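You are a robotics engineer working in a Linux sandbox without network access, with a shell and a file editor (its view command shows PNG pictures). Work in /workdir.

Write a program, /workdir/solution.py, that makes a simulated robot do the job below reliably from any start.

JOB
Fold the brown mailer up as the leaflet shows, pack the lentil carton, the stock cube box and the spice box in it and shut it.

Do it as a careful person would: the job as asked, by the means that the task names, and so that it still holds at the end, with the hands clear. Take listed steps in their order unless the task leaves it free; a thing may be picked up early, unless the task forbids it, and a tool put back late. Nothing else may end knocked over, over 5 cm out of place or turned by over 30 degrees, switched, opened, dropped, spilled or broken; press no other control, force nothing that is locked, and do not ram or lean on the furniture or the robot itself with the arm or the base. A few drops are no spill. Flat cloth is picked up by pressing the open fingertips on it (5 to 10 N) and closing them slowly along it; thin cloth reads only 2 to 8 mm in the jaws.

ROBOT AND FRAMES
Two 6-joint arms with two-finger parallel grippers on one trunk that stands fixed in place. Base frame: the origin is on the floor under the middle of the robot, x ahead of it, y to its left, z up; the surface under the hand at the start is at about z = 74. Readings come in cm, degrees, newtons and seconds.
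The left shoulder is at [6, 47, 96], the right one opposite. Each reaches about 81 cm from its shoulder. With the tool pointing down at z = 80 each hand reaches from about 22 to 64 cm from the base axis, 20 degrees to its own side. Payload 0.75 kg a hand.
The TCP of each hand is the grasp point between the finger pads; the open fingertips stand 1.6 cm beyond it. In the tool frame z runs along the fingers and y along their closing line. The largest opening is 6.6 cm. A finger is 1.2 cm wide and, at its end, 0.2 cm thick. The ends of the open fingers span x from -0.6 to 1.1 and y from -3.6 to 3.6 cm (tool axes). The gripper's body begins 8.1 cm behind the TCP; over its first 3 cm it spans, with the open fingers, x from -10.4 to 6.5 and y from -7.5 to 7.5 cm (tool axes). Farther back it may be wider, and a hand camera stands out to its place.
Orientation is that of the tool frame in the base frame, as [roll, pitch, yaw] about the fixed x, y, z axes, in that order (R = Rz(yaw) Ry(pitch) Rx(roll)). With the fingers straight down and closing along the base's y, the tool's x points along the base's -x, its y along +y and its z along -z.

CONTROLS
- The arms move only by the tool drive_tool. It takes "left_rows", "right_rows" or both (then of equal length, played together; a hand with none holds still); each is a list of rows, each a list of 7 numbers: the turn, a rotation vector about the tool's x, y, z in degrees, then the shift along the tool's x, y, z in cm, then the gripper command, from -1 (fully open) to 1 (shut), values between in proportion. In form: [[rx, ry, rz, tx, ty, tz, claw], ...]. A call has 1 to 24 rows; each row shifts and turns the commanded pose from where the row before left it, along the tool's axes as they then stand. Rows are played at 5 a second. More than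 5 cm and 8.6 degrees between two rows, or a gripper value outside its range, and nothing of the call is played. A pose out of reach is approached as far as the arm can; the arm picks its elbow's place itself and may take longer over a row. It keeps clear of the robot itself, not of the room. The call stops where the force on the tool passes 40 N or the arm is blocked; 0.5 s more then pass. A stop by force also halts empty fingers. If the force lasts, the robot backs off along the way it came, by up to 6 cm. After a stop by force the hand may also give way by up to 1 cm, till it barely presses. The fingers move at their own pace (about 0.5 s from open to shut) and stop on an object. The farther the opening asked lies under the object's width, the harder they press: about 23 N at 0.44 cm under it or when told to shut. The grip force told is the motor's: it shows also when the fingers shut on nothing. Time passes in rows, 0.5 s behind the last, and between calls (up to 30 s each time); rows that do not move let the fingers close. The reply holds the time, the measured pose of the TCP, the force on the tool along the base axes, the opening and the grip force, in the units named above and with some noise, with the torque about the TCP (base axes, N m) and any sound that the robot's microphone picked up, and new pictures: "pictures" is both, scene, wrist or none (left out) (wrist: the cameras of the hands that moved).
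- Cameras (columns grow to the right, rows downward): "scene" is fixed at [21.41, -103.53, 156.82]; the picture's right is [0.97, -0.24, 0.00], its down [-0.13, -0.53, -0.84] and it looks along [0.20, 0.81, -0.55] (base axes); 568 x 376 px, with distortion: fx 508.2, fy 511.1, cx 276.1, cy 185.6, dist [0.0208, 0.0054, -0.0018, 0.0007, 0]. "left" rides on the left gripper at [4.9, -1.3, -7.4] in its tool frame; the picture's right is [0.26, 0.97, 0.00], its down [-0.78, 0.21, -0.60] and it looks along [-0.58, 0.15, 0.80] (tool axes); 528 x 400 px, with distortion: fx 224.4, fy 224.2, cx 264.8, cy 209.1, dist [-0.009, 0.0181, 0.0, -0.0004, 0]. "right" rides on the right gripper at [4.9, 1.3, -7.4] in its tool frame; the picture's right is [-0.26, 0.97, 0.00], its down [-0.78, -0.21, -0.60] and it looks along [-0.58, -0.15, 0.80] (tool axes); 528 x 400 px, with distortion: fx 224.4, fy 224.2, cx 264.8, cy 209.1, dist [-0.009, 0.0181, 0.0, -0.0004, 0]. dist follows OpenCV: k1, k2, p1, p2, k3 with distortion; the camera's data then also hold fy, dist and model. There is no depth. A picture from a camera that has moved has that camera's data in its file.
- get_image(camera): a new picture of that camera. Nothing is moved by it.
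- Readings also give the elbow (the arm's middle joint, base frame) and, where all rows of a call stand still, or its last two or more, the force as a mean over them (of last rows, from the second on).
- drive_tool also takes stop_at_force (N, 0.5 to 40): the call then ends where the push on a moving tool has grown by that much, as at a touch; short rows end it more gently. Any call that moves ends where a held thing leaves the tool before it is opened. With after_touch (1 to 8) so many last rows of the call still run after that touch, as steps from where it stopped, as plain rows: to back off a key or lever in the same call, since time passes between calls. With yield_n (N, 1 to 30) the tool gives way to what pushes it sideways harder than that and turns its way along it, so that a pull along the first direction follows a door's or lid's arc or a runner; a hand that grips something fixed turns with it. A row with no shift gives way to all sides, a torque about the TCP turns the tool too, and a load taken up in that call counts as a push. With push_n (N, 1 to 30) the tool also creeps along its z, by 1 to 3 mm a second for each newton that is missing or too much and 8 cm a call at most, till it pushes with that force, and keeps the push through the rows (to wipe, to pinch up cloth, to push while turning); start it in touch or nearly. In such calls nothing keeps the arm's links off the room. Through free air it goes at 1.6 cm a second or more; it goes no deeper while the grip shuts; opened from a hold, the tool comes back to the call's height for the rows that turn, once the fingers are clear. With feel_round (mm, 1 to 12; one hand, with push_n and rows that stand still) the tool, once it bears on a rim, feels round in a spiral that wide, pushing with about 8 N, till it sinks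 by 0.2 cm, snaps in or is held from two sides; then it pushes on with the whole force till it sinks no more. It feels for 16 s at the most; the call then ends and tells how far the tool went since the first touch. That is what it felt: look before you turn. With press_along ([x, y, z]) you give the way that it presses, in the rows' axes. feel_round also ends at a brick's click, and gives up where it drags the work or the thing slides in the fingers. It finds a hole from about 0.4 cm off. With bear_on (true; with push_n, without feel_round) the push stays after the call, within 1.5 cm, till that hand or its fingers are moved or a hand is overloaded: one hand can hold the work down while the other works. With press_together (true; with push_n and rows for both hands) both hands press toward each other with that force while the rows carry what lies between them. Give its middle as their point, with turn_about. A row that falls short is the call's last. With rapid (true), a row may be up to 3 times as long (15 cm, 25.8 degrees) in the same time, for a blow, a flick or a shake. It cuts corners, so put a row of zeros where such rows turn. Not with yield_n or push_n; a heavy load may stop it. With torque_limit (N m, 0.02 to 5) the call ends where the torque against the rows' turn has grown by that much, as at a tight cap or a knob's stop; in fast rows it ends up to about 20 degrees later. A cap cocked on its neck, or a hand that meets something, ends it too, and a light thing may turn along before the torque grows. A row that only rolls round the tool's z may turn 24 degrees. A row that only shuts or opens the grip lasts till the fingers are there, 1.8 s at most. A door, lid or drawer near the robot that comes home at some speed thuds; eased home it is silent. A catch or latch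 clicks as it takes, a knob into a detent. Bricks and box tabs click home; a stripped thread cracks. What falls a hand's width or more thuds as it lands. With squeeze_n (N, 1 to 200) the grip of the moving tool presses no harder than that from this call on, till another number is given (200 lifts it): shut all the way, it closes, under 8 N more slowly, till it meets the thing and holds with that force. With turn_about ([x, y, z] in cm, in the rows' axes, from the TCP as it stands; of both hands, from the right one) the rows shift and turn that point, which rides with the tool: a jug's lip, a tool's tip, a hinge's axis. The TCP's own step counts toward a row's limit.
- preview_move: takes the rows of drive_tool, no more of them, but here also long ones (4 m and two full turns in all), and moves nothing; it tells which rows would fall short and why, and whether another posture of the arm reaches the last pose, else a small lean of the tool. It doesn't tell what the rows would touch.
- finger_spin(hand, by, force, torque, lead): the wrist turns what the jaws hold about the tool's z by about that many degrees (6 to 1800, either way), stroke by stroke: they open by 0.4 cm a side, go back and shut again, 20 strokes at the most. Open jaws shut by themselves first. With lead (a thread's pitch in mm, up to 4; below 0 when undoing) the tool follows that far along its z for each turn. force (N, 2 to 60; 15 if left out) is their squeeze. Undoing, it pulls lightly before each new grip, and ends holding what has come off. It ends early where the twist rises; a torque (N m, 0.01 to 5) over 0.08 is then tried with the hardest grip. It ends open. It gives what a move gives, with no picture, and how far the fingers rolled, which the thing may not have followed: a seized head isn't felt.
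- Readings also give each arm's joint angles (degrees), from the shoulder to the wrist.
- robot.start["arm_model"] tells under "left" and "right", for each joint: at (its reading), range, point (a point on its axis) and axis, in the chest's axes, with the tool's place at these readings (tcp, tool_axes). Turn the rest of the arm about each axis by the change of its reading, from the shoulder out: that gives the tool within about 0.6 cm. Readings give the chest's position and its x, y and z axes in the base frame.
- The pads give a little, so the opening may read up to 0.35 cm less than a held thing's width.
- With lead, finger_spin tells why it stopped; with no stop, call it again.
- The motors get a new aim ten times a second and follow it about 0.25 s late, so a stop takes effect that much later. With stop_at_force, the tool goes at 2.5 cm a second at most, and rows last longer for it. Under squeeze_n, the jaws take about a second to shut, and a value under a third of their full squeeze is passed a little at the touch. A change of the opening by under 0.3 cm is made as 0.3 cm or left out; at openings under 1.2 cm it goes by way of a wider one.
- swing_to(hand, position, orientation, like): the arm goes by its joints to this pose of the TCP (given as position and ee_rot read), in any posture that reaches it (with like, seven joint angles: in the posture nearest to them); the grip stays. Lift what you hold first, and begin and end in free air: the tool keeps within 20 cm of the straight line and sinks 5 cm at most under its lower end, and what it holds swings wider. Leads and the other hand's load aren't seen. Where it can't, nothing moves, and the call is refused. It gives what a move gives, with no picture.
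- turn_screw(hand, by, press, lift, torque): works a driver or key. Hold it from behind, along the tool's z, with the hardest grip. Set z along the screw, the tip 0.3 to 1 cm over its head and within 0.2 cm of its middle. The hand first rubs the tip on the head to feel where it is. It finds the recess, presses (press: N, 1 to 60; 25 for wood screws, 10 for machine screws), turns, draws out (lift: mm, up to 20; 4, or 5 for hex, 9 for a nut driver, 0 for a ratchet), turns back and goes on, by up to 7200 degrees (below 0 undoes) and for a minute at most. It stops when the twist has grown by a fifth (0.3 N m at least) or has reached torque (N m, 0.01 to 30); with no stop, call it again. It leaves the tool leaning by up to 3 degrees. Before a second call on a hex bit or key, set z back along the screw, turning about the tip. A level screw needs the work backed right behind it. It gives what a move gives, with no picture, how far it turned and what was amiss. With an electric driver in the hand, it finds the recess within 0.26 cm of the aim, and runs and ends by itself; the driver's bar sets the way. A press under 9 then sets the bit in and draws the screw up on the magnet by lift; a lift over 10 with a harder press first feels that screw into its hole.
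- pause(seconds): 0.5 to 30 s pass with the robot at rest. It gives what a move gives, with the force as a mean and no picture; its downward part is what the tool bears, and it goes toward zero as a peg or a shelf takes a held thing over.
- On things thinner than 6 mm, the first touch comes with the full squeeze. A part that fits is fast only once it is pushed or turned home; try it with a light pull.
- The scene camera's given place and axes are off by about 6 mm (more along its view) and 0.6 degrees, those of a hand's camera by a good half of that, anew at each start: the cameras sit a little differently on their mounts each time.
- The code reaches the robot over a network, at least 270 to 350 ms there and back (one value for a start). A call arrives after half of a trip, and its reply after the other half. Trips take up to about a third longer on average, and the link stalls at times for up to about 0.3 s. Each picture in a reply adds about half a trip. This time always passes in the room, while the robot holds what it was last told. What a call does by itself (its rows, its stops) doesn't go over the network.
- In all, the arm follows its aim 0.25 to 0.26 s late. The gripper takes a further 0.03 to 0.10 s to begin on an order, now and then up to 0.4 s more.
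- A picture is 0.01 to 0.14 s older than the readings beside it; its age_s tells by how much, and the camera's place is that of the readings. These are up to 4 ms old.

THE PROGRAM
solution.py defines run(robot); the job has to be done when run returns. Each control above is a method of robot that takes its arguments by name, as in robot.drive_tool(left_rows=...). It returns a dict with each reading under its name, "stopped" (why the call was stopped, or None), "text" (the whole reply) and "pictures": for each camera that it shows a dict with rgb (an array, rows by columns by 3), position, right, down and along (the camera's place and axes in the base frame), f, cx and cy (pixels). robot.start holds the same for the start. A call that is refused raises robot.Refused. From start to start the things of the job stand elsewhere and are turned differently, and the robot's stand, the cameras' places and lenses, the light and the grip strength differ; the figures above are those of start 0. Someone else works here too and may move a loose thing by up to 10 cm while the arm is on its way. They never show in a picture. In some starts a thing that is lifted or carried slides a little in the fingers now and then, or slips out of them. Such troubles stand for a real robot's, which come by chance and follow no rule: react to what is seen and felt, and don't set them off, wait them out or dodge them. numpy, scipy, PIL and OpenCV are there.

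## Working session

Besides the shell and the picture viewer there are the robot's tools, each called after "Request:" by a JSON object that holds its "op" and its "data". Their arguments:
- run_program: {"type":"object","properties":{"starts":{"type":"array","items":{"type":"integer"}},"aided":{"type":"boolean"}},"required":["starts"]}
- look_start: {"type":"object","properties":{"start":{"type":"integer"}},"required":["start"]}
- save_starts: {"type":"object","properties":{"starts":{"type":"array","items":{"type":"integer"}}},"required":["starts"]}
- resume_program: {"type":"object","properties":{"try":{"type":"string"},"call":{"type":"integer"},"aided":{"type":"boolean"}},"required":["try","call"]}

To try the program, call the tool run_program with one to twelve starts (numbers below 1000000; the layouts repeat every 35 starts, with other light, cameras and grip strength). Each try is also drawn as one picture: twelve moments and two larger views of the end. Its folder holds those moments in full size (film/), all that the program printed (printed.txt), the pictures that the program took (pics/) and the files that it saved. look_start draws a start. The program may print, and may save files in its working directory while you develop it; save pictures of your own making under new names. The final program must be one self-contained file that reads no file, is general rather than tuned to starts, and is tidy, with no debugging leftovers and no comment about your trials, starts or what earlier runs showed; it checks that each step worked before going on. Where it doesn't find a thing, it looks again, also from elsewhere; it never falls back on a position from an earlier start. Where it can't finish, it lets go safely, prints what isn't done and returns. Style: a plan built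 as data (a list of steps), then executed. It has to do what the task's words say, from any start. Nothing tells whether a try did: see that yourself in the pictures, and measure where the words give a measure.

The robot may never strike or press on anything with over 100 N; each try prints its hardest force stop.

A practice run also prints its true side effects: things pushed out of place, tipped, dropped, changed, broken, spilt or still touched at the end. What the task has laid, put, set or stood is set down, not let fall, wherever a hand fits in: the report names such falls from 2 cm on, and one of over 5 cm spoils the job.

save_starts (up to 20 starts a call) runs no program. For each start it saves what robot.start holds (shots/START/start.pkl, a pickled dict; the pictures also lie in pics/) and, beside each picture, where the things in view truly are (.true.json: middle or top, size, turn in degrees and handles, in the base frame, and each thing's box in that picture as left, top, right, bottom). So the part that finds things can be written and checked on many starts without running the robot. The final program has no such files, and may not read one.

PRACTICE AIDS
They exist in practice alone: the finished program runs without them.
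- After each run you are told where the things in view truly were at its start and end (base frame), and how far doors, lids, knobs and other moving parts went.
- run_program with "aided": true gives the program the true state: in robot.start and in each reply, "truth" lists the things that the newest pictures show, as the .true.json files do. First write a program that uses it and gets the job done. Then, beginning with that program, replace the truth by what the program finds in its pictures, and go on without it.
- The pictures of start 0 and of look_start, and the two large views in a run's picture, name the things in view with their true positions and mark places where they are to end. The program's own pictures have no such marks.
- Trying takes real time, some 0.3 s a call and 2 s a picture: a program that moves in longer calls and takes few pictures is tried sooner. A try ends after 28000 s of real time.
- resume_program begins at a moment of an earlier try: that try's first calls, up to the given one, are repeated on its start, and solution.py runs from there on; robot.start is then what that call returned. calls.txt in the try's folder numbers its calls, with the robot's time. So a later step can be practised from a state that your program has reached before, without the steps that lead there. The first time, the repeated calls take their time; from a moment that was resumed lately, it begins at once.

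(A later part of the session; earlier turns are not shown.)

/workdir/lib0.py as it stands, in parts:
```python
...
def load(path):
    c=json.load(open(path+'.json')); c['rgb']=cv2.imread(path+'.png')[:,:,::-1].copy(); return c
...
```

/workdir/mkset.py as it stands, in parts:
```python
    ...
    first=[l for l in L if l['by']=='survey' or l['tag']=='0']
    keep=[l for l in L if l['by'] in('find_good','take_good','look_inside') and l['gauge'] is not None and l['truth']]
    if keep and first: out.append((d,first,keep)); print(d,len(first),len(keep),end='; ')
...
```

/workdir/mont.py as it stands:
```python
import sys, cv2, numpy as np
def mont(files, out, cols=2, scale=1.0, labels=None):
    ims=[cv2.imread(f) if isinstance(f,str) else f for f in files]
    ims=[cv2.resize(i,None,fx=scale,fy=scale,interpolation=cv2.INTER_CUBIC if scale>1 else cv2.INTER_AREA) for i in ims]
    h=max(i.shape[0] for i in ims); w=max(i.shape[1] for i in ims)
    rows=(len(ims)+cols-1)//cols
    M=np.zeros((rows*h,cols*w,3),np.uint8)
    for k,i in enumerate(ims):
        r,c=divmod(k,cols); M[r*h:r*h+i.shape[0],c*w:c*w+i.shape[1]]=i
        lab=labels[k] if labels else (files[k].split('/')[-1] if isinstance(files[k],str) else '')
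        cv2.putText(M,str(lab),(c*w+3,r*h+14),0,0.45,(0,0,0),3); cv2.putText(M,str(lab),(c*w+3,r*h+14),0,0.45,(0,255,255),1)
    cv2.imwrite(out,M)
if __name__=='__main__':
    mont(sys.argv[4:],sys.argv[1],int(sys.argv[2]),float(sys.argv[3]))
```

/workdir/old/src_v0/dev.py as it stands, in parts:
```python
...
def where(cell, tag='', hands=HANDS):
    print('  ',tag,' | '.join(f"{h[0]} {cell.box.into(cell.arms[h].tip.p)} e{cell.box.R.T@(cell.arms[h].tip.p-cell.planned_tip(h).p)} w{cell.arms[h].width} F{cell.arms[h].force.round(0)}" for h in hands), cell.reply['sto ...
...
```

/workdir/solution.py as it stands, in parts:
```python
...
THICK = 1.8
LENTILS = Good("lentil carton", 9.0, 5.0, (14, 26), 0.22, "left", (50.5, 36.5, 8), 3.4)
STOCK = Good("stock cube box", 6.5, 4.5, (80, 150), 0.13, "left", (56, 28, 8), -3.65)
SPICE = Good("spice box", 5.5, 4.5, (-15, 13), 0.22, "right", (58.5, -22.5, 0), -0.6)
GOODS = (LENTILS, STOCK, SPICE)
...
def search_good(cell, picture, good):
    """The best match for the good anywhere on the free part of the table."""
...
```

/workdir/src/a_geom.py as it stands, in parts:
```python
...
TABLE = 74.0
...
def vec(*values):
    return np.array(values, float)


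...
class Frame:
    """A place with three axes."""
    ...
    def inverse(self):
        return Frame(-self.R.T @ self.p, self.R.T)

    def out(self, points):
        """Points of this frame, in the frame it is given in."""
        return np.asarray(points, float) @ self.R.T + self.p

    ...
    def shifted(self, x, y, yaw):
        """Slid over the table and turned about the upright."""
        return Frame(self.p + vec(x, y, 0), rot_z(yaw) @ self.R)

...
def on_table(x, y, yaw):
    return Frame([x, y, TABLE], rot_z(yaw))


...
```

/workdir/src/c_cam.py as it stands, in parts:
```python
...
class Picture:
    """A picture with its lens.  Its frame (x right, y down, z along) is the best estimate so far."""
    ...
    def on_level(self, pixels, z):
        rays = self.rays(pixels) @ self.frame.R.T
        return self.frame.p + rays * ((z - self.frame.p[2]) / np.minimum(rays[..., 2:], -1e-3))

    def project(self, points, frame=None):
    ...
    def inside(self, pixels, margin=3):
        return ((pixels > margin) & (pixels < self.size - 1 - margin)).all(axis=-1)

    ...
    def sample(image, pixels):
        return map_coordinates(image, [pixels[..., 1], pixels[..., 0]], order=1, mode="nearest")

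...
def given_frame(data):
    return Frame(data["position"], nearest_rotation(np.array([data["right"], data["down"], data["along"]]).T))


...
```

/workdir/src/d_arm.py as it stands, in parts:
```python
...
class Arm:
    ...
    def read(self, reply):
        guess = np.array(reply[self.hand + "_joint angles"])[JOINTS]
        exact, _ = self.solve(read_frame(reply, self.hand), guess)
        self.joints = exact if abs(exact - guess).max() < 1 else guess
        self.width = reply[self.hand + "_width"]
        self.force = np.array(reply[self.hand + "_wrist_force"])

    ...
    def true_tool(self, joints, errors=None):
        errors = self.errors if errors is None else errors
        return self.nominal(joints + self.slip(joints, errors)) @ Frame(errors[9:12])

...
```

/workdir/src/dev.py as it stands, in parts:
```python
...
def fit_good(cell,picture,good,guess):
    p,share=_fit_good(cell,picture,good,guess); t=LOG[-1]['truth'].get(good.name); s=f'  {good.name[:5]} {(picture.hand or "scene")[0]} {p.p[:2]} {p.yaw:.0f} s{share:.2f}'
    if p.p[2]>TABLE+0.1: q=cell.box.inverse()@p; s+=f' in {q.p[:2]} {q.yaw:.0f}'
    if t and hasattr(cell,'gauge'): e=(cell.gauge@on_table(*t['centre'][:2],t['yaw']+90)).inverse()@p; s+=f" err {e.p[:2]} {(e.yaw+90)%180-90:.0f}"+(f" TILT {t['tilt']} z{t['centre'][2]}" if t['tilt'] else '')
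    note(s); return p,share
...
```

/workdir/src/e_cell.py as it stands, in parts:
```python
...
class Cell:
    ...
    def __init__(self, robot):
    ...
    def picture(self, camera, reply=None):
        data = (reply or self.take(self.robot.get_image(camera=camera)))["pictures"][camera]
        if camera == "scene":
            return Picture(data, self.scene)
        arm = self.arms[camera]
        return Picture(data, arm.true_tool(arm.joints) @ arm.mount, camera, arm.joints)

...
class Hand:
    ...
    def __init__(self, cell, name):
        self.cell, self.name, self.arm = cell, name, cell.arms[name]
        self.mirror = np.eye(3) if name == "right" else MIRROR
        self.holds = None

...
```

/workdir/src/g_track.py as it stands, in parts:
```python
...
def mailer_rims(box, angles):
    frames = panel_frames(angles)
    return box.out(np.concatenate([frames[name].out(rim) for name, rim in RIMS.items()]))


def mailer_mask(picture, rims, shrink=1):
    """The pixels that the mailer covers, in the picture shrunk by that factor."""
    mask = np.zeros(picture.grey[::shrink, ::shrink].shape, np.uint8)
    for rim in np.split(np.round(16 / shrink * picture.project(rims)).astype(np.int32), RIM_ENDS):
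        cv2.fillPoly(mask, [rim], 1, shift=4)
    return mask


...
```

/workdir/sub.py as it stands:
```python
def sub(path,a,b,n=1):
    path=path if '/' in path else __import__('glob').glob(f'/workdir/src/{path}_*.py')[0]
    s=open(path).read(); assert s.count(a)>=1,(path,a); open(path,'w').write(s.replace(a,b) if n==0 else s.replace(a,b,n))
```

```bash
cd /workdir && cat lib0.py | head -40; cat > t24.py <<'E'
from dry import *
import cv2,json
from mont import mont
ims=[];labs=[]
for i in list(range(15,35))+list(range(100,120)):
    st=pickle.load(open(f'shots/{i}/start.pkl','rb'))
    row=[]
    for c in ('scene','left','right'):
        im=np.asarray(st['pictures'][c]['rgb'],np.uint8)[...,::-1]; row.append(cv2.resize(im,(106,80),interpolation=cv2.INTER_AREA))
    ims.append(np.hstack(row)); labs.append(str(i))
mont(ims,'v/a.png',4,1.0,labs)
E
python3 t24.py
```

```text
import numpy as np, cv2, pickle, json
from scipy.spatial.transform import Rotation as Rot
def RPY(r): return Rot.from_euler('xyz',r,degrees=True).as_matrix()
def Rz(a): return Rot.from_euler('z',a,degrees=True).as_matrix()
def Ry(a): return Rot.from_euler('y',a,degrees=True).as_matrix()
def Rx(a): return Rot.from_euler('x',a,degrees=True).as_matrix()
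DOWN=np.diag([-1.,1,-1])
def camR(c):
    R=np.array([c['right'],c['down'],c['along']],float).T
    u,s,vt=np.linalg.svd(R); return u@vt
def proj(c,P,R=None,p=None):
    R=camR(c) if R is None else R; p=np.array(c['position']) if p is None else p
    Q=(np.asarray(P,float)-p)@R
    x=Q[...,0]/Q[...,2]; y=Q[...,1]/Q[...,2]; k1,k2,p1,p2,k3=c['dist']; r2=x*x+y*y
    d=1+k1*r2+k2*r2*r2
    return np.stack([c['f']*(x*d+2*p1*x*y+p2*(r2+2*x*x))+c['cx'], c['fy']*(y*d+p1*(r2+2*y*y)+2*p2*x*y)+c['cy']],-1)
def ray(c,uv):
    K=np.array([[c['f'],0,c['cx']],[0,c['fy'],c['cy']],[0,0,1]])
    n=cv2.undistortPoints(np.array(uv,float).reshape(-1,1,2),K,np.array(c['dist'],float)).reshape(-1,2)
    return np.c_[n,np.ones(len(n))]
def onplane(c,uv,z):
    d=ray(c,uv)@camR(c).T; p=np.array(c['position']); return p+d*((z-p[2])/d[:,2])[:,None]
def load(path):
    c=json.load(open(path+'.json')); c['rgb']=cv2.imread(path+'.png')[:,:,::-1].copy(); return c
def truth(i):
    T={}
    for c in ['scene','left','right']:
        for t in json.load(open(f'shots/{i}/pics/000_{c}.true.json'))['things']: T[t['name']]=t
    return T
def rv(v): return Rot.from_rotvec(v).as_matrix()
def logR(R): return Rot.from_matrix(R).as_rotvec()
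class Kin:
    def __init__(s,m,chest=np.array([0,0,96.])):
        k=[0,1,3,4,5,6]
        s.at=np.array(m['at'])[k]; s.rng=np.array(m['range'])[k]; s.pt=np.array(m['point'])[k]+chest
        s.ax=np.array(m['axis'])[k]; s.ax/=np.linalg.norm(s.ax,axis=1)[:,None]
        s.tcp=np.array(m['tcp'])+chest; u,_,vt=np.linalg.svd(np.array(m['tool_axes']).T); s.R0=u@vt
    def fk(s,q,full=False):
        R=np.eye(3); t=np.zeros(3); P=[];A=[]
        for a,p,d in zip(s.ax,s.pt,np.radians(q-s.at)):
```

View /workdir/v/a.png

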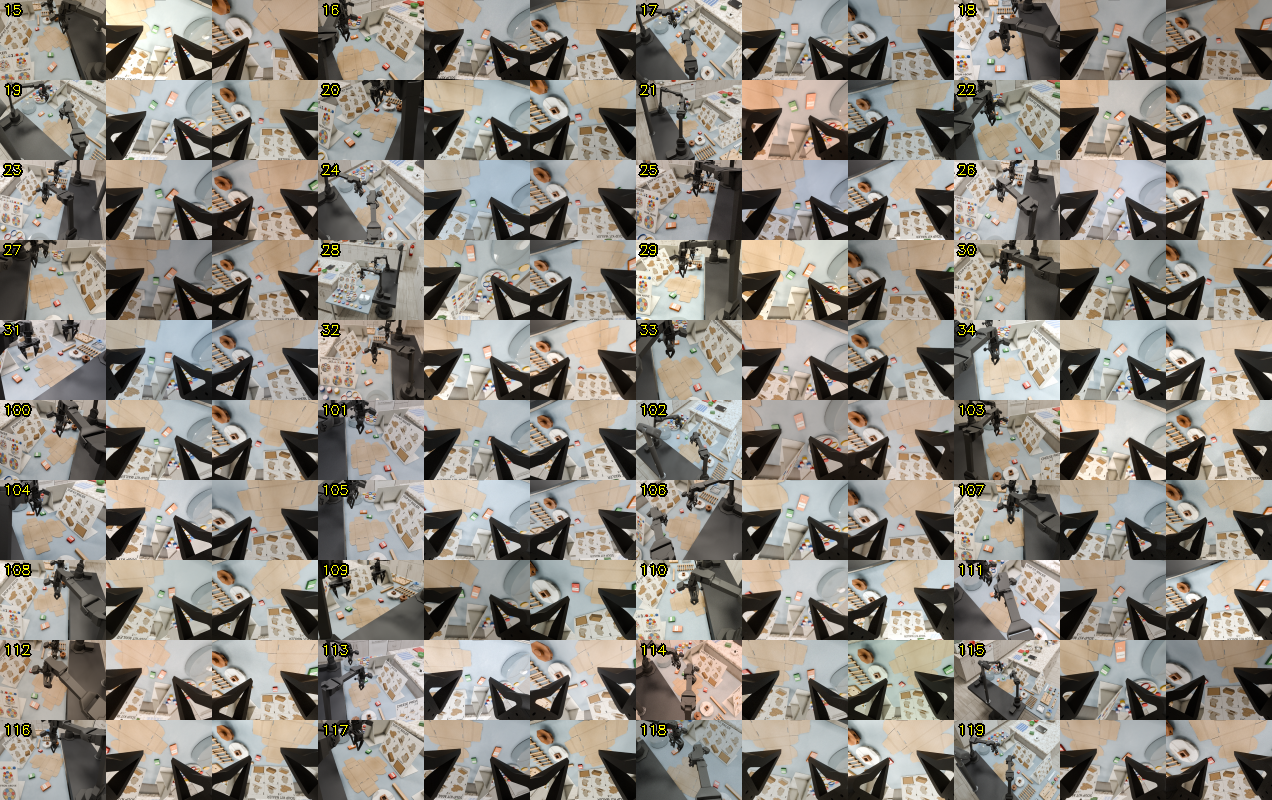

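```bash
cd /workdir && cat > gs.py <<'E'
from dry import *
import cv2,json
def pic_of(l):
    rgb=cv2.imdecode(l['data']['rgb'],1); return Picture({**l['data'],'rgb':rgb},Frame(*l['frame']),None if l['cam']=='scene' else l['cam'])
def true_place(l,name):
    t=l['truth'].get(name)
    if not t or t.get('tilt'): return None
    p=Frame(*l['gauge'])@on_table(*t['centre'][:2],t['yaw']+90); p.p[2]=t['centre'][2]-0.9; return p
def table_colour(pic):
    pixels = np.stack(np.meshgrid(np.arange(4, pic.size[0], 5), np.arange(4, pic.size[1], 5)), axis=-1).astype(int)
    spots = pic.on_level(pixels, TABLE); rgb=pic.rgb[pixels[...,1],pixels[...,0]]; w=pic.warmth[pixels[...,1],pixels[...,0]]
    use=(abs(spots[..., 0] - 41) < 23) & (abs(spots[..., 1]) < 34)&(rgb.mean(-1)>105)
    t=use&(abs(w-pic.cool)<0.05); c=use&(abs(w-pic.warm)<0.05)
    return [np.median(rgb[m],0) if m.sum()>25 else np.full(3,np.nan) for m in (t,c)]
E
cat > t25.py <<'E'
from gs import *
S=pickle.load(open('goodset.pkl','rb')); seen=set()
for d,first,keep in S[::-1]:
    s=d.split('start')[1]
    if s in seen: continue
    seen.add(s)
    if s not in('21','26','23','15','31','0'): continue
    for cam in('scene','left','right'):
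        T=np.array([table_colour(pic_of(l)) for l in first+keep if l['cam']==cam][:12])
        print(s,cam[0],'G',' '.join('%3.0f'%v for v in T[:,0,1]),'| r/g',' '.join('%3.0f'%v for v in 100*T[:,0,0]/T[:,0,1]),'| b/g',' '.join('%3.0f'%v for v in 100*T[:,0,2]/T[:,0,1]))
E
python3 t25.py
```

```text
26 s G 202 204 204 204 204 204 205 205 205 205 | r/g  98  97  97  98  98  98  97  97  97  98 | b/g 102 102 102 102 102 102 102 102 102 102
26 l G 188 203 212 199 192 190 200 203 191 202 184 205 | r/g  97  97  97  97  97  97  98  97  97  97  97  97 | b/g 106 106 105 106 106 105 105 105 106 105 105 106
26 r G 195 191 191 186 196 188 170 198 | r/g  97  98  97  97  97  97  96  97 | b/g  99 100 100  99  99  99 100  99
23 s G 191 191 191 192 192 192 192 192 192 192 190 191 | r/g  96  96  96  96  96  96  96  95  96  96  96  96 | b/g 103 103 103 103 103 103 103 102 102 102 103 103
23 l G 189 178 178 169 168 178 171 151 176 168 184 181 | r/g  96  96  97  95  96  96  95  97  95  95  96  96 | b/g 102 102 102 102 103 102 102 102 103 103 102 102
23 r G 168 171 164 173 192 172 167 180 178 159 140 190 | r/g 101 101 101 102 102 102 101 101 101 100  99 101 | b/g  99  99  99  99  99  99  99  99  99  99 101  99
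21 s G 182 183 183 184 183 182 183 184 184 184 185 185 | r/g  95  95  95  95  95  95  95  95  95  95  95  95 | b/g 102 102 102 102 102 102 102 102 102 102 102 102
21 l G nan nan nan 200 nan nan nan 198 nan 189 181 nan | r/g nan nan nan 110 nan nan nan 111 nan 111 110 nan | b/g nan nan nan  94 nan nan nan  94 nan  95  94 nan
21 r G 187 192 177 181 180 188 182 169 | r/g  91  91  91  92  92  91  91  91 | b/g 104 104 104 104 104 104 104 104
15 s G 178 177 177 177 177 177 177 177 176 177 176 | r/g  97  97  97  97  97  97  97  97  97  97  97 | b/g  98  98  98  98  98  98  98  98  98  98  98
15 l G 231 225 235 213 214 219 227 224 218 218 201 211 | r/g  97  97  97  97  97  97  97  97  97  97  97  97 | b/g  97  98  98  98  98  97  97  98  98  97  98  98
15 r G 166 181 177 161 197 171 196 183 195 167 179 173 | r/g  99  99  99  99  99  99  99  99  98  98  98  98 | b/g  99  99 100 100  99  99 100  99  99  99  99  99
0 s G 167 166 166 166 167 167 167 167 164 163 163 | r/g  95  95  95  95  95  95  95  95  95  94  94 | b/g 102 102 102 102 101 102 101 102 102 102 101
0 l G 213 208 194 192 196 195 196 218 180 180 202 213 | r/g  94  94  94  93  94  93  94  94  93  93  94  93 | b/g 102 102 103 103 103 103 102 102 102 103 102 102
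0 r G 182 176 188 187 190 189 183 202 179 185 185 188 | r/g  93  93  94  94  94  94  93  94  93  93  94  94 | b/g 102 103 102 102 103 102 102 102 102 103 103 103
31 s G 198 198 198 199 199 199 199 199 196 197 196 196 | r/g  97  97  97  97  97  97  97  97  97  97  97  97 | b/g 104 105 105 105 105 104 104 105 104 105 104 105
31 l G 195 196 217 204 196 189 179 195 210 189 201 193 | r/g  91  91  91  91  91  91  91  91  91  91  91  90 | b/g 107 107 107 107 107 107 108 107 107 107 107 107
31 r G 198 184 186 192 198 188 183 183 178 168 192 193 | r/g  95  95  95  95  94  95  95  95  94  93  95  94 | b/g 105 105 105 104 105 105 105 105 105 106 105 106
```

```bash
cd /workdir && python3 - <<'E'
from sub import sub
sub('c','''    def __init__(self, data, frame, hand=None, joints=None):
        self.rgb = np.asarray(data["rgb"], np.float32)
''','''    def __init__(self, data, frame, hand=None, joints=None, balance=1.0):
        self.rgb = (np.asarray(data["rgb"]) * balance).astype(np.float32)
''')
sub('c','''    def table_and_card_warmth(self):
        """The two colours that fill the work area, under this camera's colour cast."""
        pixels = np.stack(np.meshgrid(np.arange(4, self.size[0], 5), np.arange(4, self.size[1], 5)), axis=-1)
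        spots = self.on_level(pixels, TABLE)
        warmth = self.sample(self.warmth, pixels)
        use = ((abs(spots[..., 0] - 41) < 23) & (abs(spots[..., 1]) < 34) & (self.sample(self.grey, pixels) > 105)
               & (abs(self.sample(self.green, pixels)) < 0.07) & (abs(warmth - 0.12) < 0.35))
        warmth, cool, warm = warmth[use], -0.04, 0.26
''','''    def work_area(self):
        """A sample of the bright pixels that look onto the middle of the table, as an index."""
        pixels = np.stack(np.meshgrid(np.arange(4, self.size[0], 5), np.arange(4, self.size[1], 5)), axis=-1)
        spots = self.on_level(pixels, TABLE)
        use = (abs(spots[..., 0] - 41) < 23) & (abs(spots[..., 1]) < 34) & (self.sample(self.grey, pixels) > 105)
        return tuple(pixels[use].astype(int).T[::-1])

    def white_balance(self):
        """Gains that undo this camera's colour cast: the table, which is the coolest large thing, gets its own colour."""
        area = self.work_area()
        if len(area[0]) < 100:
            return 1.0
        table = abs(self.warmth[area] - np.percentile(self.warmth[area], 15)) < 0.03
        colour = np.median(self.rgb[area][table], axis=0)
        return TABLE_COLOUR / colour * colour.mean() / TABLE_COLOUR.mean()

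    def table_and_card_warmth(self):
        """The two colours that fill the work area, in the light of this picture."""
        area = self.work_area()
        warmth = self.warmth[area]
        warmth, cool, warm = warmth[(abs(self.green[area]) < 0.07) & (abs(warmth - 0.12) < 0.35)], -0.04, 0.26
''')
sub('c','''class Picture:
''','''TABLE_COLOUR = vec(0.96, 1, 1.02)


class Picture:
''')
E
cat > t26.py <<'E'
from gs import *
import os
R=[]
for i in sorted(map(int,os.listdir('shots'))):
    st=pickle.load(open(f'shots/{i}/start.pkl','rb')); s=''
    for c in ('scene','left','right'):
        d=st['pictures'][c]; p=Picture(d,given_frame(d)); g=p.white_balance(); q=Picture(d,given_frame(d),balance=g); t,k=table_colour(q)
        h=cv2.cvtColor(np.float32([[k]]),cv2.COLOR_RGB2HSV)[0,0]; a=p.work_area(); 
        share=np.mean(abs(q.warmth[a]-q.cool)<0.04)
        R.append((i,c[0],*(100*(np.ones(3)*g/np.mean(g)-1)),t[1],*h,len(a[0]),share,q.cool,q.warm))
A=np.array([r[2:] for r in R],float); np.set_printoptions(precision=2)
print('gainR G B tableG cardH S V n share cool warm'); print(np.nanpercentile(A,[0,3,25,50,75,97,100],axis=0))
for r in R:
    if max(abs(np.array(r[2:5])))>5 or r[10]<0.25 or not 30<r[6]<40: print(r[:2],np.array(r[2:]))
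E
python3 t26.py
```

```text
gainR G B tableG cardH S V n share cool warm
[[ -11.63   -3.52   -5.84  122.01   29.49    0.15  149.11  318.      0.28   -0.06    0.15]
 [  -4.95   -1.39   -3.49  148.78   30.4     0.18  166.34  717.52    0.31   -0.06    0.17]
 [  -1.34   -0.56   -0.91  177.18   31.12    0.22  191.37 2032.      0.37   -0.06    0.22]
 [  -0.23   -0.13    0.38  186.24   31.55    0.24  199.7  2823.      0.42   -0.06    0.24]
 [   0.91    0.29    1.48  198.     32.07    0.27  211.   3077.      0.48   -0.05    0.27]
 [   4.04    1.35    4.78  219.93   32.95    0.3   233.16 3553.56    0.57   -0.05    0.3 ]
 [   6.24    1.73    9.98  238.26   47.07    0.31  249.25 3914.      0.67    0.04    0.31]]
(6, 'r') [   0.64   -0.47   -0.16  177.18   29.49    0.21  200.29 3100.      0.43   -0.05    0.21]
(13, 'r') [  -8.25    1.73    6.52  158.05   31.94    0.27  173.8  3249.      0.37   -0.05    0.27]
(15, 'l') [  -2.26   -1.15    3.41  238.26   47.07    0.15  249.25 2708.      0.54   -0.06    0.15]
(21, 'l') [ -11.63    1.65    9.98  196.31   32.16    0.25  203.57 2593.      0.44   -0.05    0.26]
(22, 'l') [  -5.86    0.58    5.29  196.31   32.33    0.27  204.48 2440.      0.46   -0.06    0.28]
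(24, 'l') [   6.24   -0.4    -5.84  189.93   30.47    0.21  199.4  3409.      0.5    -0.05    0.21]
(31, 'l') [   5.14   -0.44   -4.7   197.65   31.04    0.21  197.12 2773.      0.44   -0.05    0.22]
(102, 's') [  5.96  -1.12  -4.84 190.44  30.71   0.24 207.27 728.     0.38  -0.05   0.25]
(102, 'r') [  -2.45    0.5     1.95  182.89   29.74    0.19  197.03 3219.      0.36   -0.05    0.19]
(112, 's') [  -6.15   -0.03    6.17  177.18   31.2     0.21  187.01 1773.      0.4    -0.06    0.19]
(114, 's') [ -10.38    1.62    8.75  195.97   31.88    0.23  207.04 1310.      0.39   -0.04    0.23]
```

```bash
cd /workdir && cat >> gs.py <<'E'
def dataset(per_start=1):
    S=pickle.load(open('goodset.pkl','rb')); seen={}
    for d,first,keep in sorted(S,key=lambda s:-len(s[2])):
        s=int(d.split('start')[1])
        seen[s]=seen.get(s,0)+1
        if seen[s]>per_start: continue
        st=pickle.load(open(f'shots/{s}/start.pkl','rb'))['pictures']; bal={c:Picture(x,given_frame(x)).white_balance() for c,x in st.items()}
        last=None
        for l in keep:
            key=(l['cam'],np.round(l['frame'][0]).tobytes(),tuple(np.round(t['centre'][0]) for n,t in l['truth'].items() if n in [g.name for g in GOODS]))
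            if key in seen: continue
            seen[key]=1
            rgb=cv2.imdecode(l['data']['rgb'],1)
            yield d[5:],l,Picture({**l['data'],'rgb':rgb},Frame(*l['frame']),None if l['cam']=='scene' else l['cam'],None,bal[l['cam']])
E
cat > t27.py <<'E'
from gs import *
rows=[]; crops=[]
for d,l,pic in dataset():
    box=Frame(*l['box']); mask=cv2.erode(mailer_mask(pic,mailer_rims(box,l['angles'])),np.ones((5,5),np.uint8))>0
    for k,g in enumerate(GOODS):
        p=true_place(l,g.name)
        if p is None: continue
        cs=[(x*(g.length/2+.6),y*(g.width/2+.6),z) for x in(-1,1) for y in(-1,1) for z in(0,2.3)]
        mask&=cv2.fillConvexPoly(np.zeros(mask.shape,np.uint8),cv2.convexHull(pic.project(p.out(cs)).astype(np.int32)),1)==0
        u,v=np.meshgrid(np.linspace(-.42,.42,20)*g.length,np.linspace(-.38,.38,10)*g.width); px=pic.project(p.out(np.stack([u,v,0*u+THICK],-1)))
        ok=pic.inside(px)&(pic.sample(pic.free,px)>.99)
        if ok.mean()<0.9 or (l['cam']=='scene' and p.p[2]>74.15): continue
        px=np.round(px[ok]).astype(int); i=(px[:,1],px[:,0]); s=pic.saturation[i]; t=s>np.median(s)
        rows.append((k,np.median(pic.hue[i][t]),np.median(s[t]),np.median(pic.rgb[i][t].max(1)),l['cam']=='scene',p.p[2]>74.15))
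    if (mask&(pic.free>0)).sum()>2000:
        i=np.argwhere(mask&(pic.free>0)); i=tuple(i[np.random.choice(len(i),6)].T)
        rows+=[(3,h,s,v,l['cam']=='scene',l['by']=='look_inside') for h,s,v in zip(pic.hue[i],pic.saturation[i],pic.rgb[i].max(1))]
R=np.array(rows,float); np.save('v/rows.npy',R)
im=np.full((620,1290,3),255,np.uint8); col=[(0,120,255),(0,160,0),(0,0,200),(150,150,150)]
for k in (3,0,1,2):
    for _,h,s,v,sc,ins in R[R[:,0]==k]:
        hh=h if h<60 else 60+(h-60)/4
        for (x,y) in ((int(30+(hh+15)*6),int(600-s*700)),(int(660+(hh+15)*6),int(600-(v-60)*3))):
            cv2.circle(im,(x,y),3 if sc else 2,col[k],1 if sc else -1)
for h in (-10,0,10,20,30,40,50,60,100,140):
    hh=h if h<60 else 60+(h-60)/4
    for o in(30,660): cv2.putText(im,str(h),(int(o+(hh+15)*6)-8,615),0,.4,(0,0,0))
for s in np.arange(0.1,.85,.1): cv2.putText(im,'%.1f'%s,(0,int(600-s*700)),0,.4,(0,0,0))
for v in range(80,260,20): cv2.putText(im,str(v),(630,int(600-(v-60)*3)),0,.4,(0,0,0))
cv2.imwrite('v/a.png',im); print(len(R))
E
time python3 t27.py
```

```text
3942
real	0m11.984s
user	0m11.806s
sys	0m0.570s
```

View /workdir/v/a.png

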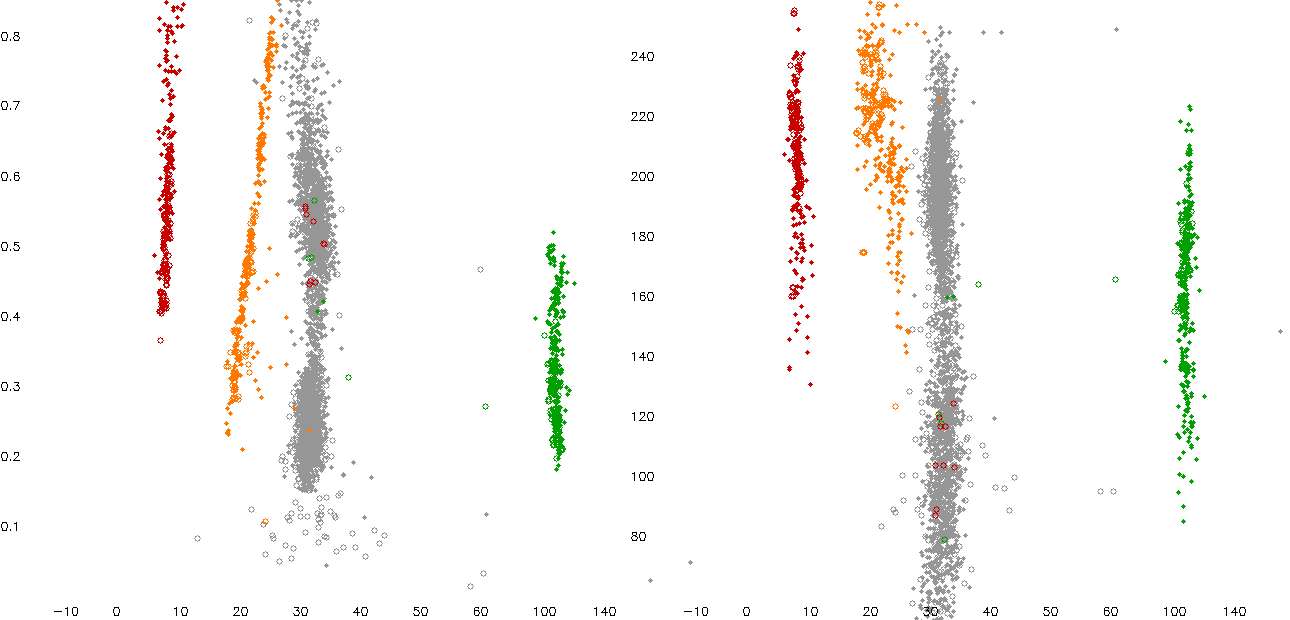

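```bash
cd /workdir && python3 - <<'E'
from sub import sub
sub('e','''        self.box = None
        self.angles = {}''','''        self.balance = {camera: Picture(data, given_frame(data)).white_balance()
                        for camera, data in robot.start["pictures"].items()}
        self.box = None
        self.angles = {}''')
sub('e','''            return Picture(data, self.scene)
        arm = self.arms[camera]
        return Picture(data, arm.true_tool(arm.joints) @ arm.mount, camera, arm.joints)''','''            return Picture(data, self.scene, balance=self.balance[camera])
        arm = self.arms[camera]
        return Picture(data, arm.true_tool(arm.joints) @ arm.mount, camera, arm.joints, self.balance[camera])''')
E
cat > t28.py <<'E'
from gs import *
import sys,collections
def ev_new(cell,picture,good):
    low,high=good.hues; red=picture.rgb[...,0]; sat={'l':0.14,'st':0.1,'sp':0.2}[good.name[0] if good is LENTILS else good.name[:2]]
    if good is LENTILS: high=24.5+4*picture.saturation+5*(red>240)-5*(red<110)
    match=(picture.hue>low)&(picture.hue<high)&(picture.saturation>sat)
    return cv2.GaussianBlur((np.where(match,1,-0.25)*picture.free).astype(np.float32),(0,0),1)
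if sys.argv[1]=='new': G['good_evidence']=ev_new
class C: pass
rng=np.random.default_rng(0); R=collections.defaultdict(list); odd=[]
for d,l,pic in dataset():
    c=C(); c.box=Frame(*l['box']); c.angles=l['angles']
    step=int(l['tag']) if l['tag'].isdigit() else 0
    gs={1:[LENTILS],2:[STOCK],3:[SPICE],20:[LENTILS],21:[STOCK],23:[SPICE]}.get(step,[])
    if l['by']=='look_inside': gs=GOODS
    for g in gs:
        p=true_place(l,g.name)
        if l['by']=='find_good':
            q,s=search_good(c,pic,g); vis=0
            if p is not None:
                u,v=np.meshgrid(np.linspace(-.45,.45,8)*g.length,np.linspace(-.45,.45,5)*g.width); px=pic.project(p.out(np.stack([u,v,0*u+THICK],-1))); vis=(pic.inside(px)&(pic.sample(pic.free,px)>.99)).mean()
            e=np.linalg.norm(q.p-p.p) if p is not None else 99; ey=abs((q.yaw-p.yaw+90)%180-90) if p is not None else 0
            R[g.name[:2],'find',l['cam']=='scene'].append((s,e,ey,vis))
            if (s>0.33 and (e>1.5 or ey>15)) or (vis>0.8 and s<0.5): odd.append(f"{d} #{l['n']} {g.name[:2]} {l['cam'][0]} s{s:.2f} e{e:.1f} y{ey:.0f} vis{vis:.1f} {q.p[:2]}")
        elif p is not None and (l['by']=='take_good' or p.p[2]>74.15):
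            q,s=fit_good(c,pic,g,p.shifted(*rng.normal(0,(.5,.5,4)))); e=p.inverse()@q
            R[g.name[:2],l['by'],0].append((s,np.hypot(*e.p[:2]),abs((e.yaw+90)%180-90),1))
            if s<0.42 or np.hypot(*e.p[:2])>0.7 or abs((e.yaw+90)%180-90)>6: odd.append(f"{d} #{l['n']} {g.name[:2]} {l['by']} s{s:.2f} e{e.p[:2]} y{e.yaw:.0f}")
np.set_printoptions(precision=2)
for k in sorted(R):
    A=np.array(R[k]); B=A[A[:,3]>0.8]; print(k,len(A),len(B),'share',np.percentile(B[:,0],[0,10,50]),'err',np.percentile(B[:,1],[50,90,100]),'yaw',np.percentile(B[:,2],[50,90,100]))
print('\n'.join(odd))
E
(python3 t28.py old > v/old.txt & python3 t28.py new > v/new.txt; wait); cat v/old.txt; echo; cat v/new.txt
```

```text
('le', 'find', False) 36 31 share [0.12 0.31 0.55] err [0.2  0.38 0.74] yaw [0.46 1.53 3.84]
('le', 'find', True) 63 57 share [-0.11  0.36  0.59] err [0.21 0.48 7.99] yaw [ 0.8   4.03 47.53]
('le', 'look_inside', 0) 104 104 share [0.35 0.48 0.54] err [0.16 0.35 0.5 ] yaw [0.42 1.47 2.21]
('le', 'take_good', 0) 105 105 share [0.03 0.51 0.62] err [0.19 0.36 1.  ] yaw [ 0.35  0.99 14.35]
('sp', 'find', False) 13 13 share [0.6  0.61 0.65] err [0.19 0.3  0.4 ] yaw [0.99 2.69 3.29]
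('sp', 'find', True) 52 47 share [-0.01  0.48  0.65] err [ 0.19  1.07 59.45] yaw [ 1.77 20.17 84.74]
('sp', 'look_inside', 0) 36 36 share [0.5  0.56 0.61] err [0.16 0.31 0.67] yaw [0.51 1.62 2.94]
('sp', 'take_good', 0) 95 95 share [0.48 0.59 0.65] err [0.19 0.41 0.57] yaw [ 0.42  1.22 88.69]
('st', 'find', False) 20 14 share [0.51 0.52 0.57] err [0.21 0.34 0.4 ] yaw [0.67 1.53 1.84]
('st', 'find', True) 50 47 share [-0.    0.49  0.65] err [ 0.2   0.86 18.92] yaw [ 1.66 14.66 76.36]
('st', 'look_inside', 0) 78 78 share [0.51 0.55 0.6 ] err [0.2  0.32 0.42] yaw [0.27 0.84 1.47]
('st', 'take_good', 0) 102 102 share [0.53 0.59 0.65] err [0.2  0.34 0.51] yaw [0.43 1.13 7.21]
071_start23 #120 sp s s0.41 e59.5 y66 vis1.0 [48.  36.2]
071_start23 #510 sp s s0.53 e0.9 y85 vis1.0 [ 58.5 -23.1]
071_start13 #519 st s s0.41 e1.4 y26 vis1.0 [54.8 28. ]
065_start31 #480 le s s0.19 e2.2 y5 vis1.0 [41.   4.4]
065_start31 #482 le l s0.25 e0.7 y4 vis0.8 [39.   4.3]
065_start31 #548 sp s s0.07 e1.6 y43 vis1.0 [ 57.2 -23.2]
065_start31 #566 sp s s-0.01 e43.3 y5 vis1.0 [67.3 28. ]
065_start0 #34 le take_good s0.07 e[0.3 1. ] y-14
068_start8 #31 le l s0.44 e0.2 y1 vis1.0 [51.2 29.3]
068_start8 #39 le take_good s0.40 e[-0.1  0. ] y1
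068_start8 #52 le l s0.12 e0.3 y1 vis1.0 [52.9 24.1]
068_start8 #54 le l s0.33 e0.2 y3 vis1.0 [53.2 24.3]
068_start8 #485 le s s0.30 e0.8 y12 vis1.0 [50. 36.]
068_start8 #487 le l s0.48 e0.4 y0 vis1.0 [50.3 36.4]
068_start8 #510 st s s0.11 e3.4 y63 vis1.0 [58.5 29. ]
071_start21 #29 le s s-0.11 e8.0 y48 vis1.0 [46.  37.5]
071_start21 #31 le l s0.45 e0.2 y0 vis1.0 [40.8 31.1]
070_start18 #37 le take_good s0.03 e[0.2 0.4] y-5
070_start18 #517 le look_inside s0.35 e[0.1 0.4] y2
070_start18 #543 le look_inside s0.39 e[-0.   0.3] y2
071_start26 #29 le s s0.40 e0.5 y3 vis1.0 [43.8 27.9]
071_start26 #31 le l s0.39 e0.2 y2 vis1.0 [43.2 27.6]
071_start26 #33 le l s0.31 e0.1 y0 vis1.0 [43.4 27.6]
070_start17 #53 le take_good s0.33 e[-0.1  0.1] y-0
065_start14 #49 le s s0.43 e0.1 y0 vis1.0 [50.2 36.5]
065_start14 #404 le l s0.44 e0.3 y0 vis1.0 [50.3 36.3]
065_start14 #424 st s s0.30 e1.6 y76 vis1.0 [57.2 28.4]
065_start5 #420 le s s0.28 e0.4 y0 vis1.0 [39.5  4.4]
070_start19 #50 le s s0.27 e0.7 y3 vis1.0 [51.1 36.6]
066_start12 #31 le l s0.48 e0.4 y0 vis1.0 [41.6 31. ]
066_start12 #468 le s s0.22 e2.5 y2 vis1.0 [37.8  1.5]
066_start12 #474 le l s0.31 e0.5 y1 vis0.8 [37.5  3.6]
068_start3 #532 sp take_good s0.48 e[0.5 0.1] y89
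068_start4 #29 le s s0.49 e0.2 y5 vis1.0 [48.4 27.5]
068_start4 #36 le take_good s0.41 e[-0.1 -0.2] y-2
068_start4 #51 le s s0.43 e0.4 y1 vis1.0 [50.3 36.1]
070_start6 #97 sp take_good s0.73 e[ 0.4 -0.3] y-6
066_start7 #521 sp s s0.21 e1.4 y67 vis1.0 [ 60.2 -21.5]
070_start11 #603 le look_inside s0.40 e[0.1 0.2] y0
070_start16 #57 st take_good s0.80 e[ 0.5 -0.2] y-7
070_start16 #471 st s s-0.00 e18.9 y50 vis1.0 [69.5 40.4]
071_start25 #486 sp s s0.13 e2.2 y68 vis1.0 [ 61.  -22.1]
070_start34 #412 st s s0.23 e1.9 y72 vis1.0 [56.9 29.2]
070_start10 #29 le s s0.46 e0.3 y0 vis1.0 [39.  27.2]

('le', 'find', False) 36 31 share [0.42 0.55 0.62] err [0.22 0.37 0.44] yaw [0.36 1.23 1.67]
('le', 'find', True) 63 57 share [-0.09  0.55  0.69] err [0.21 0.42 7.67] yaw [ 1.13  4.32 49.01]
('le', 'look_inside', 0) 104 104 share [0.31 0.53 0.6 ] err [0.17 0.32 2.62] yaw [ 0.57  1.32 77.38]
('le', 'take_good', 0) 105 105 share [0.05 0.56 0.65] err [0.23 0.44 1.61] yaw [ 0.34  0.99 26.17]
('sp', 'find', False) 13 13 share [0.63 0.63 0.66] err [0.21 0.3  0.38] yaw [0.99 2.24 2.95]
('sp', 'find', True) 52 47 share [-0.01  0.6   0.68] err [ 0.19  0.63 43.32] yaw [ 2.17  5.17 84.26]
('sp', 'look_inside', 0) 36 36 share [0.5  0.56 0.61] err [0.16 0.31 0.67] yaw [0.51 1.62 2.94]
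('sp', 'take_good', 0) 95 95 share [0.49 0.6  0.65] err [0.18 0.41 0.57] yaw [ 0.41  1.1  88.69]
('st', 'find', False) 20 14 share [0.56 0.58 0.62] err [0.21 0.4  0.41] yaw [0.9  2.15 2.67]
('st', 'find', True) 50 47 share [-0.    0.56  0.7 ] err [ 0.23  0.84 18.92] yaw [ 1.71 16.1  79.88]
('st', 'look_inside', 0) 78 78 share [0.52 0.56 0.61] err [0.2  0.32 0.42] yaw [0.27 0.84 1.47]
('st', 'take_good', 0) 102 102 share [0.55 0.61 0.67] err [0.2  0.36 0.51] yaw [0.43 1.15 7.21]
071_start23 #510 sp s s0.56 e0.8 y84 vis1.0 [ 58.5 -23. ]
071_start13 #519 st s s0.50 e1.4 y29 vis1.0 [55.5 29. ]
065_start31 #480 le s s0.20 e2.9 y3 vis1.0 [41.8  4.8]
065_start31 #482 le l s0.47 e0.4 y0 vis0.8 [39.   4.8]
065_start31 #548 sp s s0.07 e1.6 y43 vis1.0 [ 57.2 -23.2]
065_start31 #566 sp s s-0.01 e43.3 y5 vis1.0 [67.3 28. ]
065_start0 #34 le take_good s0.11 e[-0.2  0.3] y2
068_start8 #39 le take_good s0.41 e[-0.1  0. ] y2
068_start8 #510 st s s0.16 e3.4 y63 vis1.0 [58.5 29. ]
071_start21 #29 le s s-0.09 e7.7 y49 vis1.0 [44.5 38.1]
071_start21 #31 le l s0.50 e0.2 y0 vis1.0 [40.8 31.1]
070_start18 #37 le take_good s0.05 e[ 0.9 -1.3] y26
070_start18 #473 le look_inside s0.40 e[-0.5  0.1] y-3
070_start18 #517 le look_inside s0.31 e[-1.7  2. ] y77
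070_start18 #543 le look_inside s0.32 e[-0.6 -0.4] y-12
065_start14 #424 st s s0.37 e1.6 y80 vis1.0 [57.2 28.6]
070_start19 #50 le s s0.39 e0.9 y0 vis1.0 [51.2 36.5]
066_start12 #468 le s s0.30 e1.5 y11 vis1.0 [37.5  2.5]
066_start12 #474 le l s0.42 e0.4 y1 vis0.8 [37.5  3.6]
068_start3 #532 sp take_good s0.49 e[0.5 0.1] y89
070_start6 #97 sp take_good s0.73 e[ 0.4 -0.3] y-6
066_start7 #521 sp s s0.22 e1.4 y67 vis1.0 [ 60.2 -21.5]
070_start11 #603 le look_inside s0.40 e[ 0.1 -0.1] y-1
070_start16 #57 st take_good s0.81 e[ 0.5 -0.2] y-7
070_start16 #471 st s s-0.00 e18.9 y50 vis1.0 [69.5 40.4]
071_start25 #486 sp s s0.14 e2.2 y68 vis1.0 [ 61.  -22.1]
070_start34 #412 st s s0.28 e2.0 y74 vis1.0 [57.  29.2]
071_start15 #427 le take_good s0.38 e[-0.3  0.3] y-0
```

```bash
cd /workdir && cat > t29.py <<'E'
from gs import *
from mont import mont
import sys
src=open('t28.py').read(); exec(src[src.index('def ev_new'):src.index("if sys.argv")])
want={('065_start0',34):LENTILS,('070_start18',37):LENTILS,('070_start18',517):LENTILS,('068_start8',39):LENTILS,('071_start15',427):LENTILS,('068_start3',532):SPICE,('070_start11',603):LENTILS,('066_start12',468):LENTILS}
ims=[];labs=[]
for d,l,pic in dataset():
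    g=want.get((d,l['n']))
    if not g: continue
    p=true_place(l,g.name); cs=[(x*g.length/2,y*g.width/2,z) for x in(-1,1) for y in(-1,1) for z in(0,1.8)]; h=cv2.convexHull(pic.project(p.out(cs)).astype(np.int32))
    c=h[:,0].mean(0).astype(int); r=int(np.ptp(h[:,0],axis=0).max()*0.75)
    im=np.ascontiguousarray(np.clip(pic.rgb,0,255).astype(np.uint8)[...,::-1]); e=cv2.cvtColor(((ev_new(None,pic,g)+.25)*200).astype(np.uint8),8); cv2.polylines(e,[h],True,(0,0,255))
    m=cv2.fillConvexPoly(np.zeros(pic.hue.shape,np.uint8),h,1)>0; m&=pic.saturation>np.median(pic.saturation[m])
    print(d,l['n'],np.percentile(pic.hue[m],[10,50,90]),np.median(pic.saturation[m]),np.median(pic.rgb[m],0))
    for x in (im,e): ims.append(cv2.resize(cv2.getRectSubPix(x,(2*r,2*r),tuple(map(float,c))),(210,210))); labs.append(f"{d[4:]} {l['n']}")
mont(ims,'v/a.png',6,1.0,labs)
E
python3 t29.py
```

```text
065_start0 34 [20.6 21.8 27.1] 0.51814646 [211.8 143.2 102.8]
068_start8 39 [19.5 20.9 26.5] 0.45138973 [215.3 146.2 107.4]
070_start18 37 [23.  25.4 35.1] 0.6413269 [178.6 112.5  65.6]
070_start18 517 [22.8 25.5 26.6] 0.93440527 [104.1  47.1   5.2]
066_start12 468 [21.6 27.1 32.6] 0.52580154 [145.5  93.3  59. ]
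068_start3 532 [ 7.3  7.8 10.3] 0.7239375 [209.7  76.5  56.4]
070_start11 603 [17.4 25.3 26.5] 0.92367184 [113.  53.   7.]
071_start15 427 [27.1 28.7 30.7] 0.2752507 [249.3 212.6 179.9]
```

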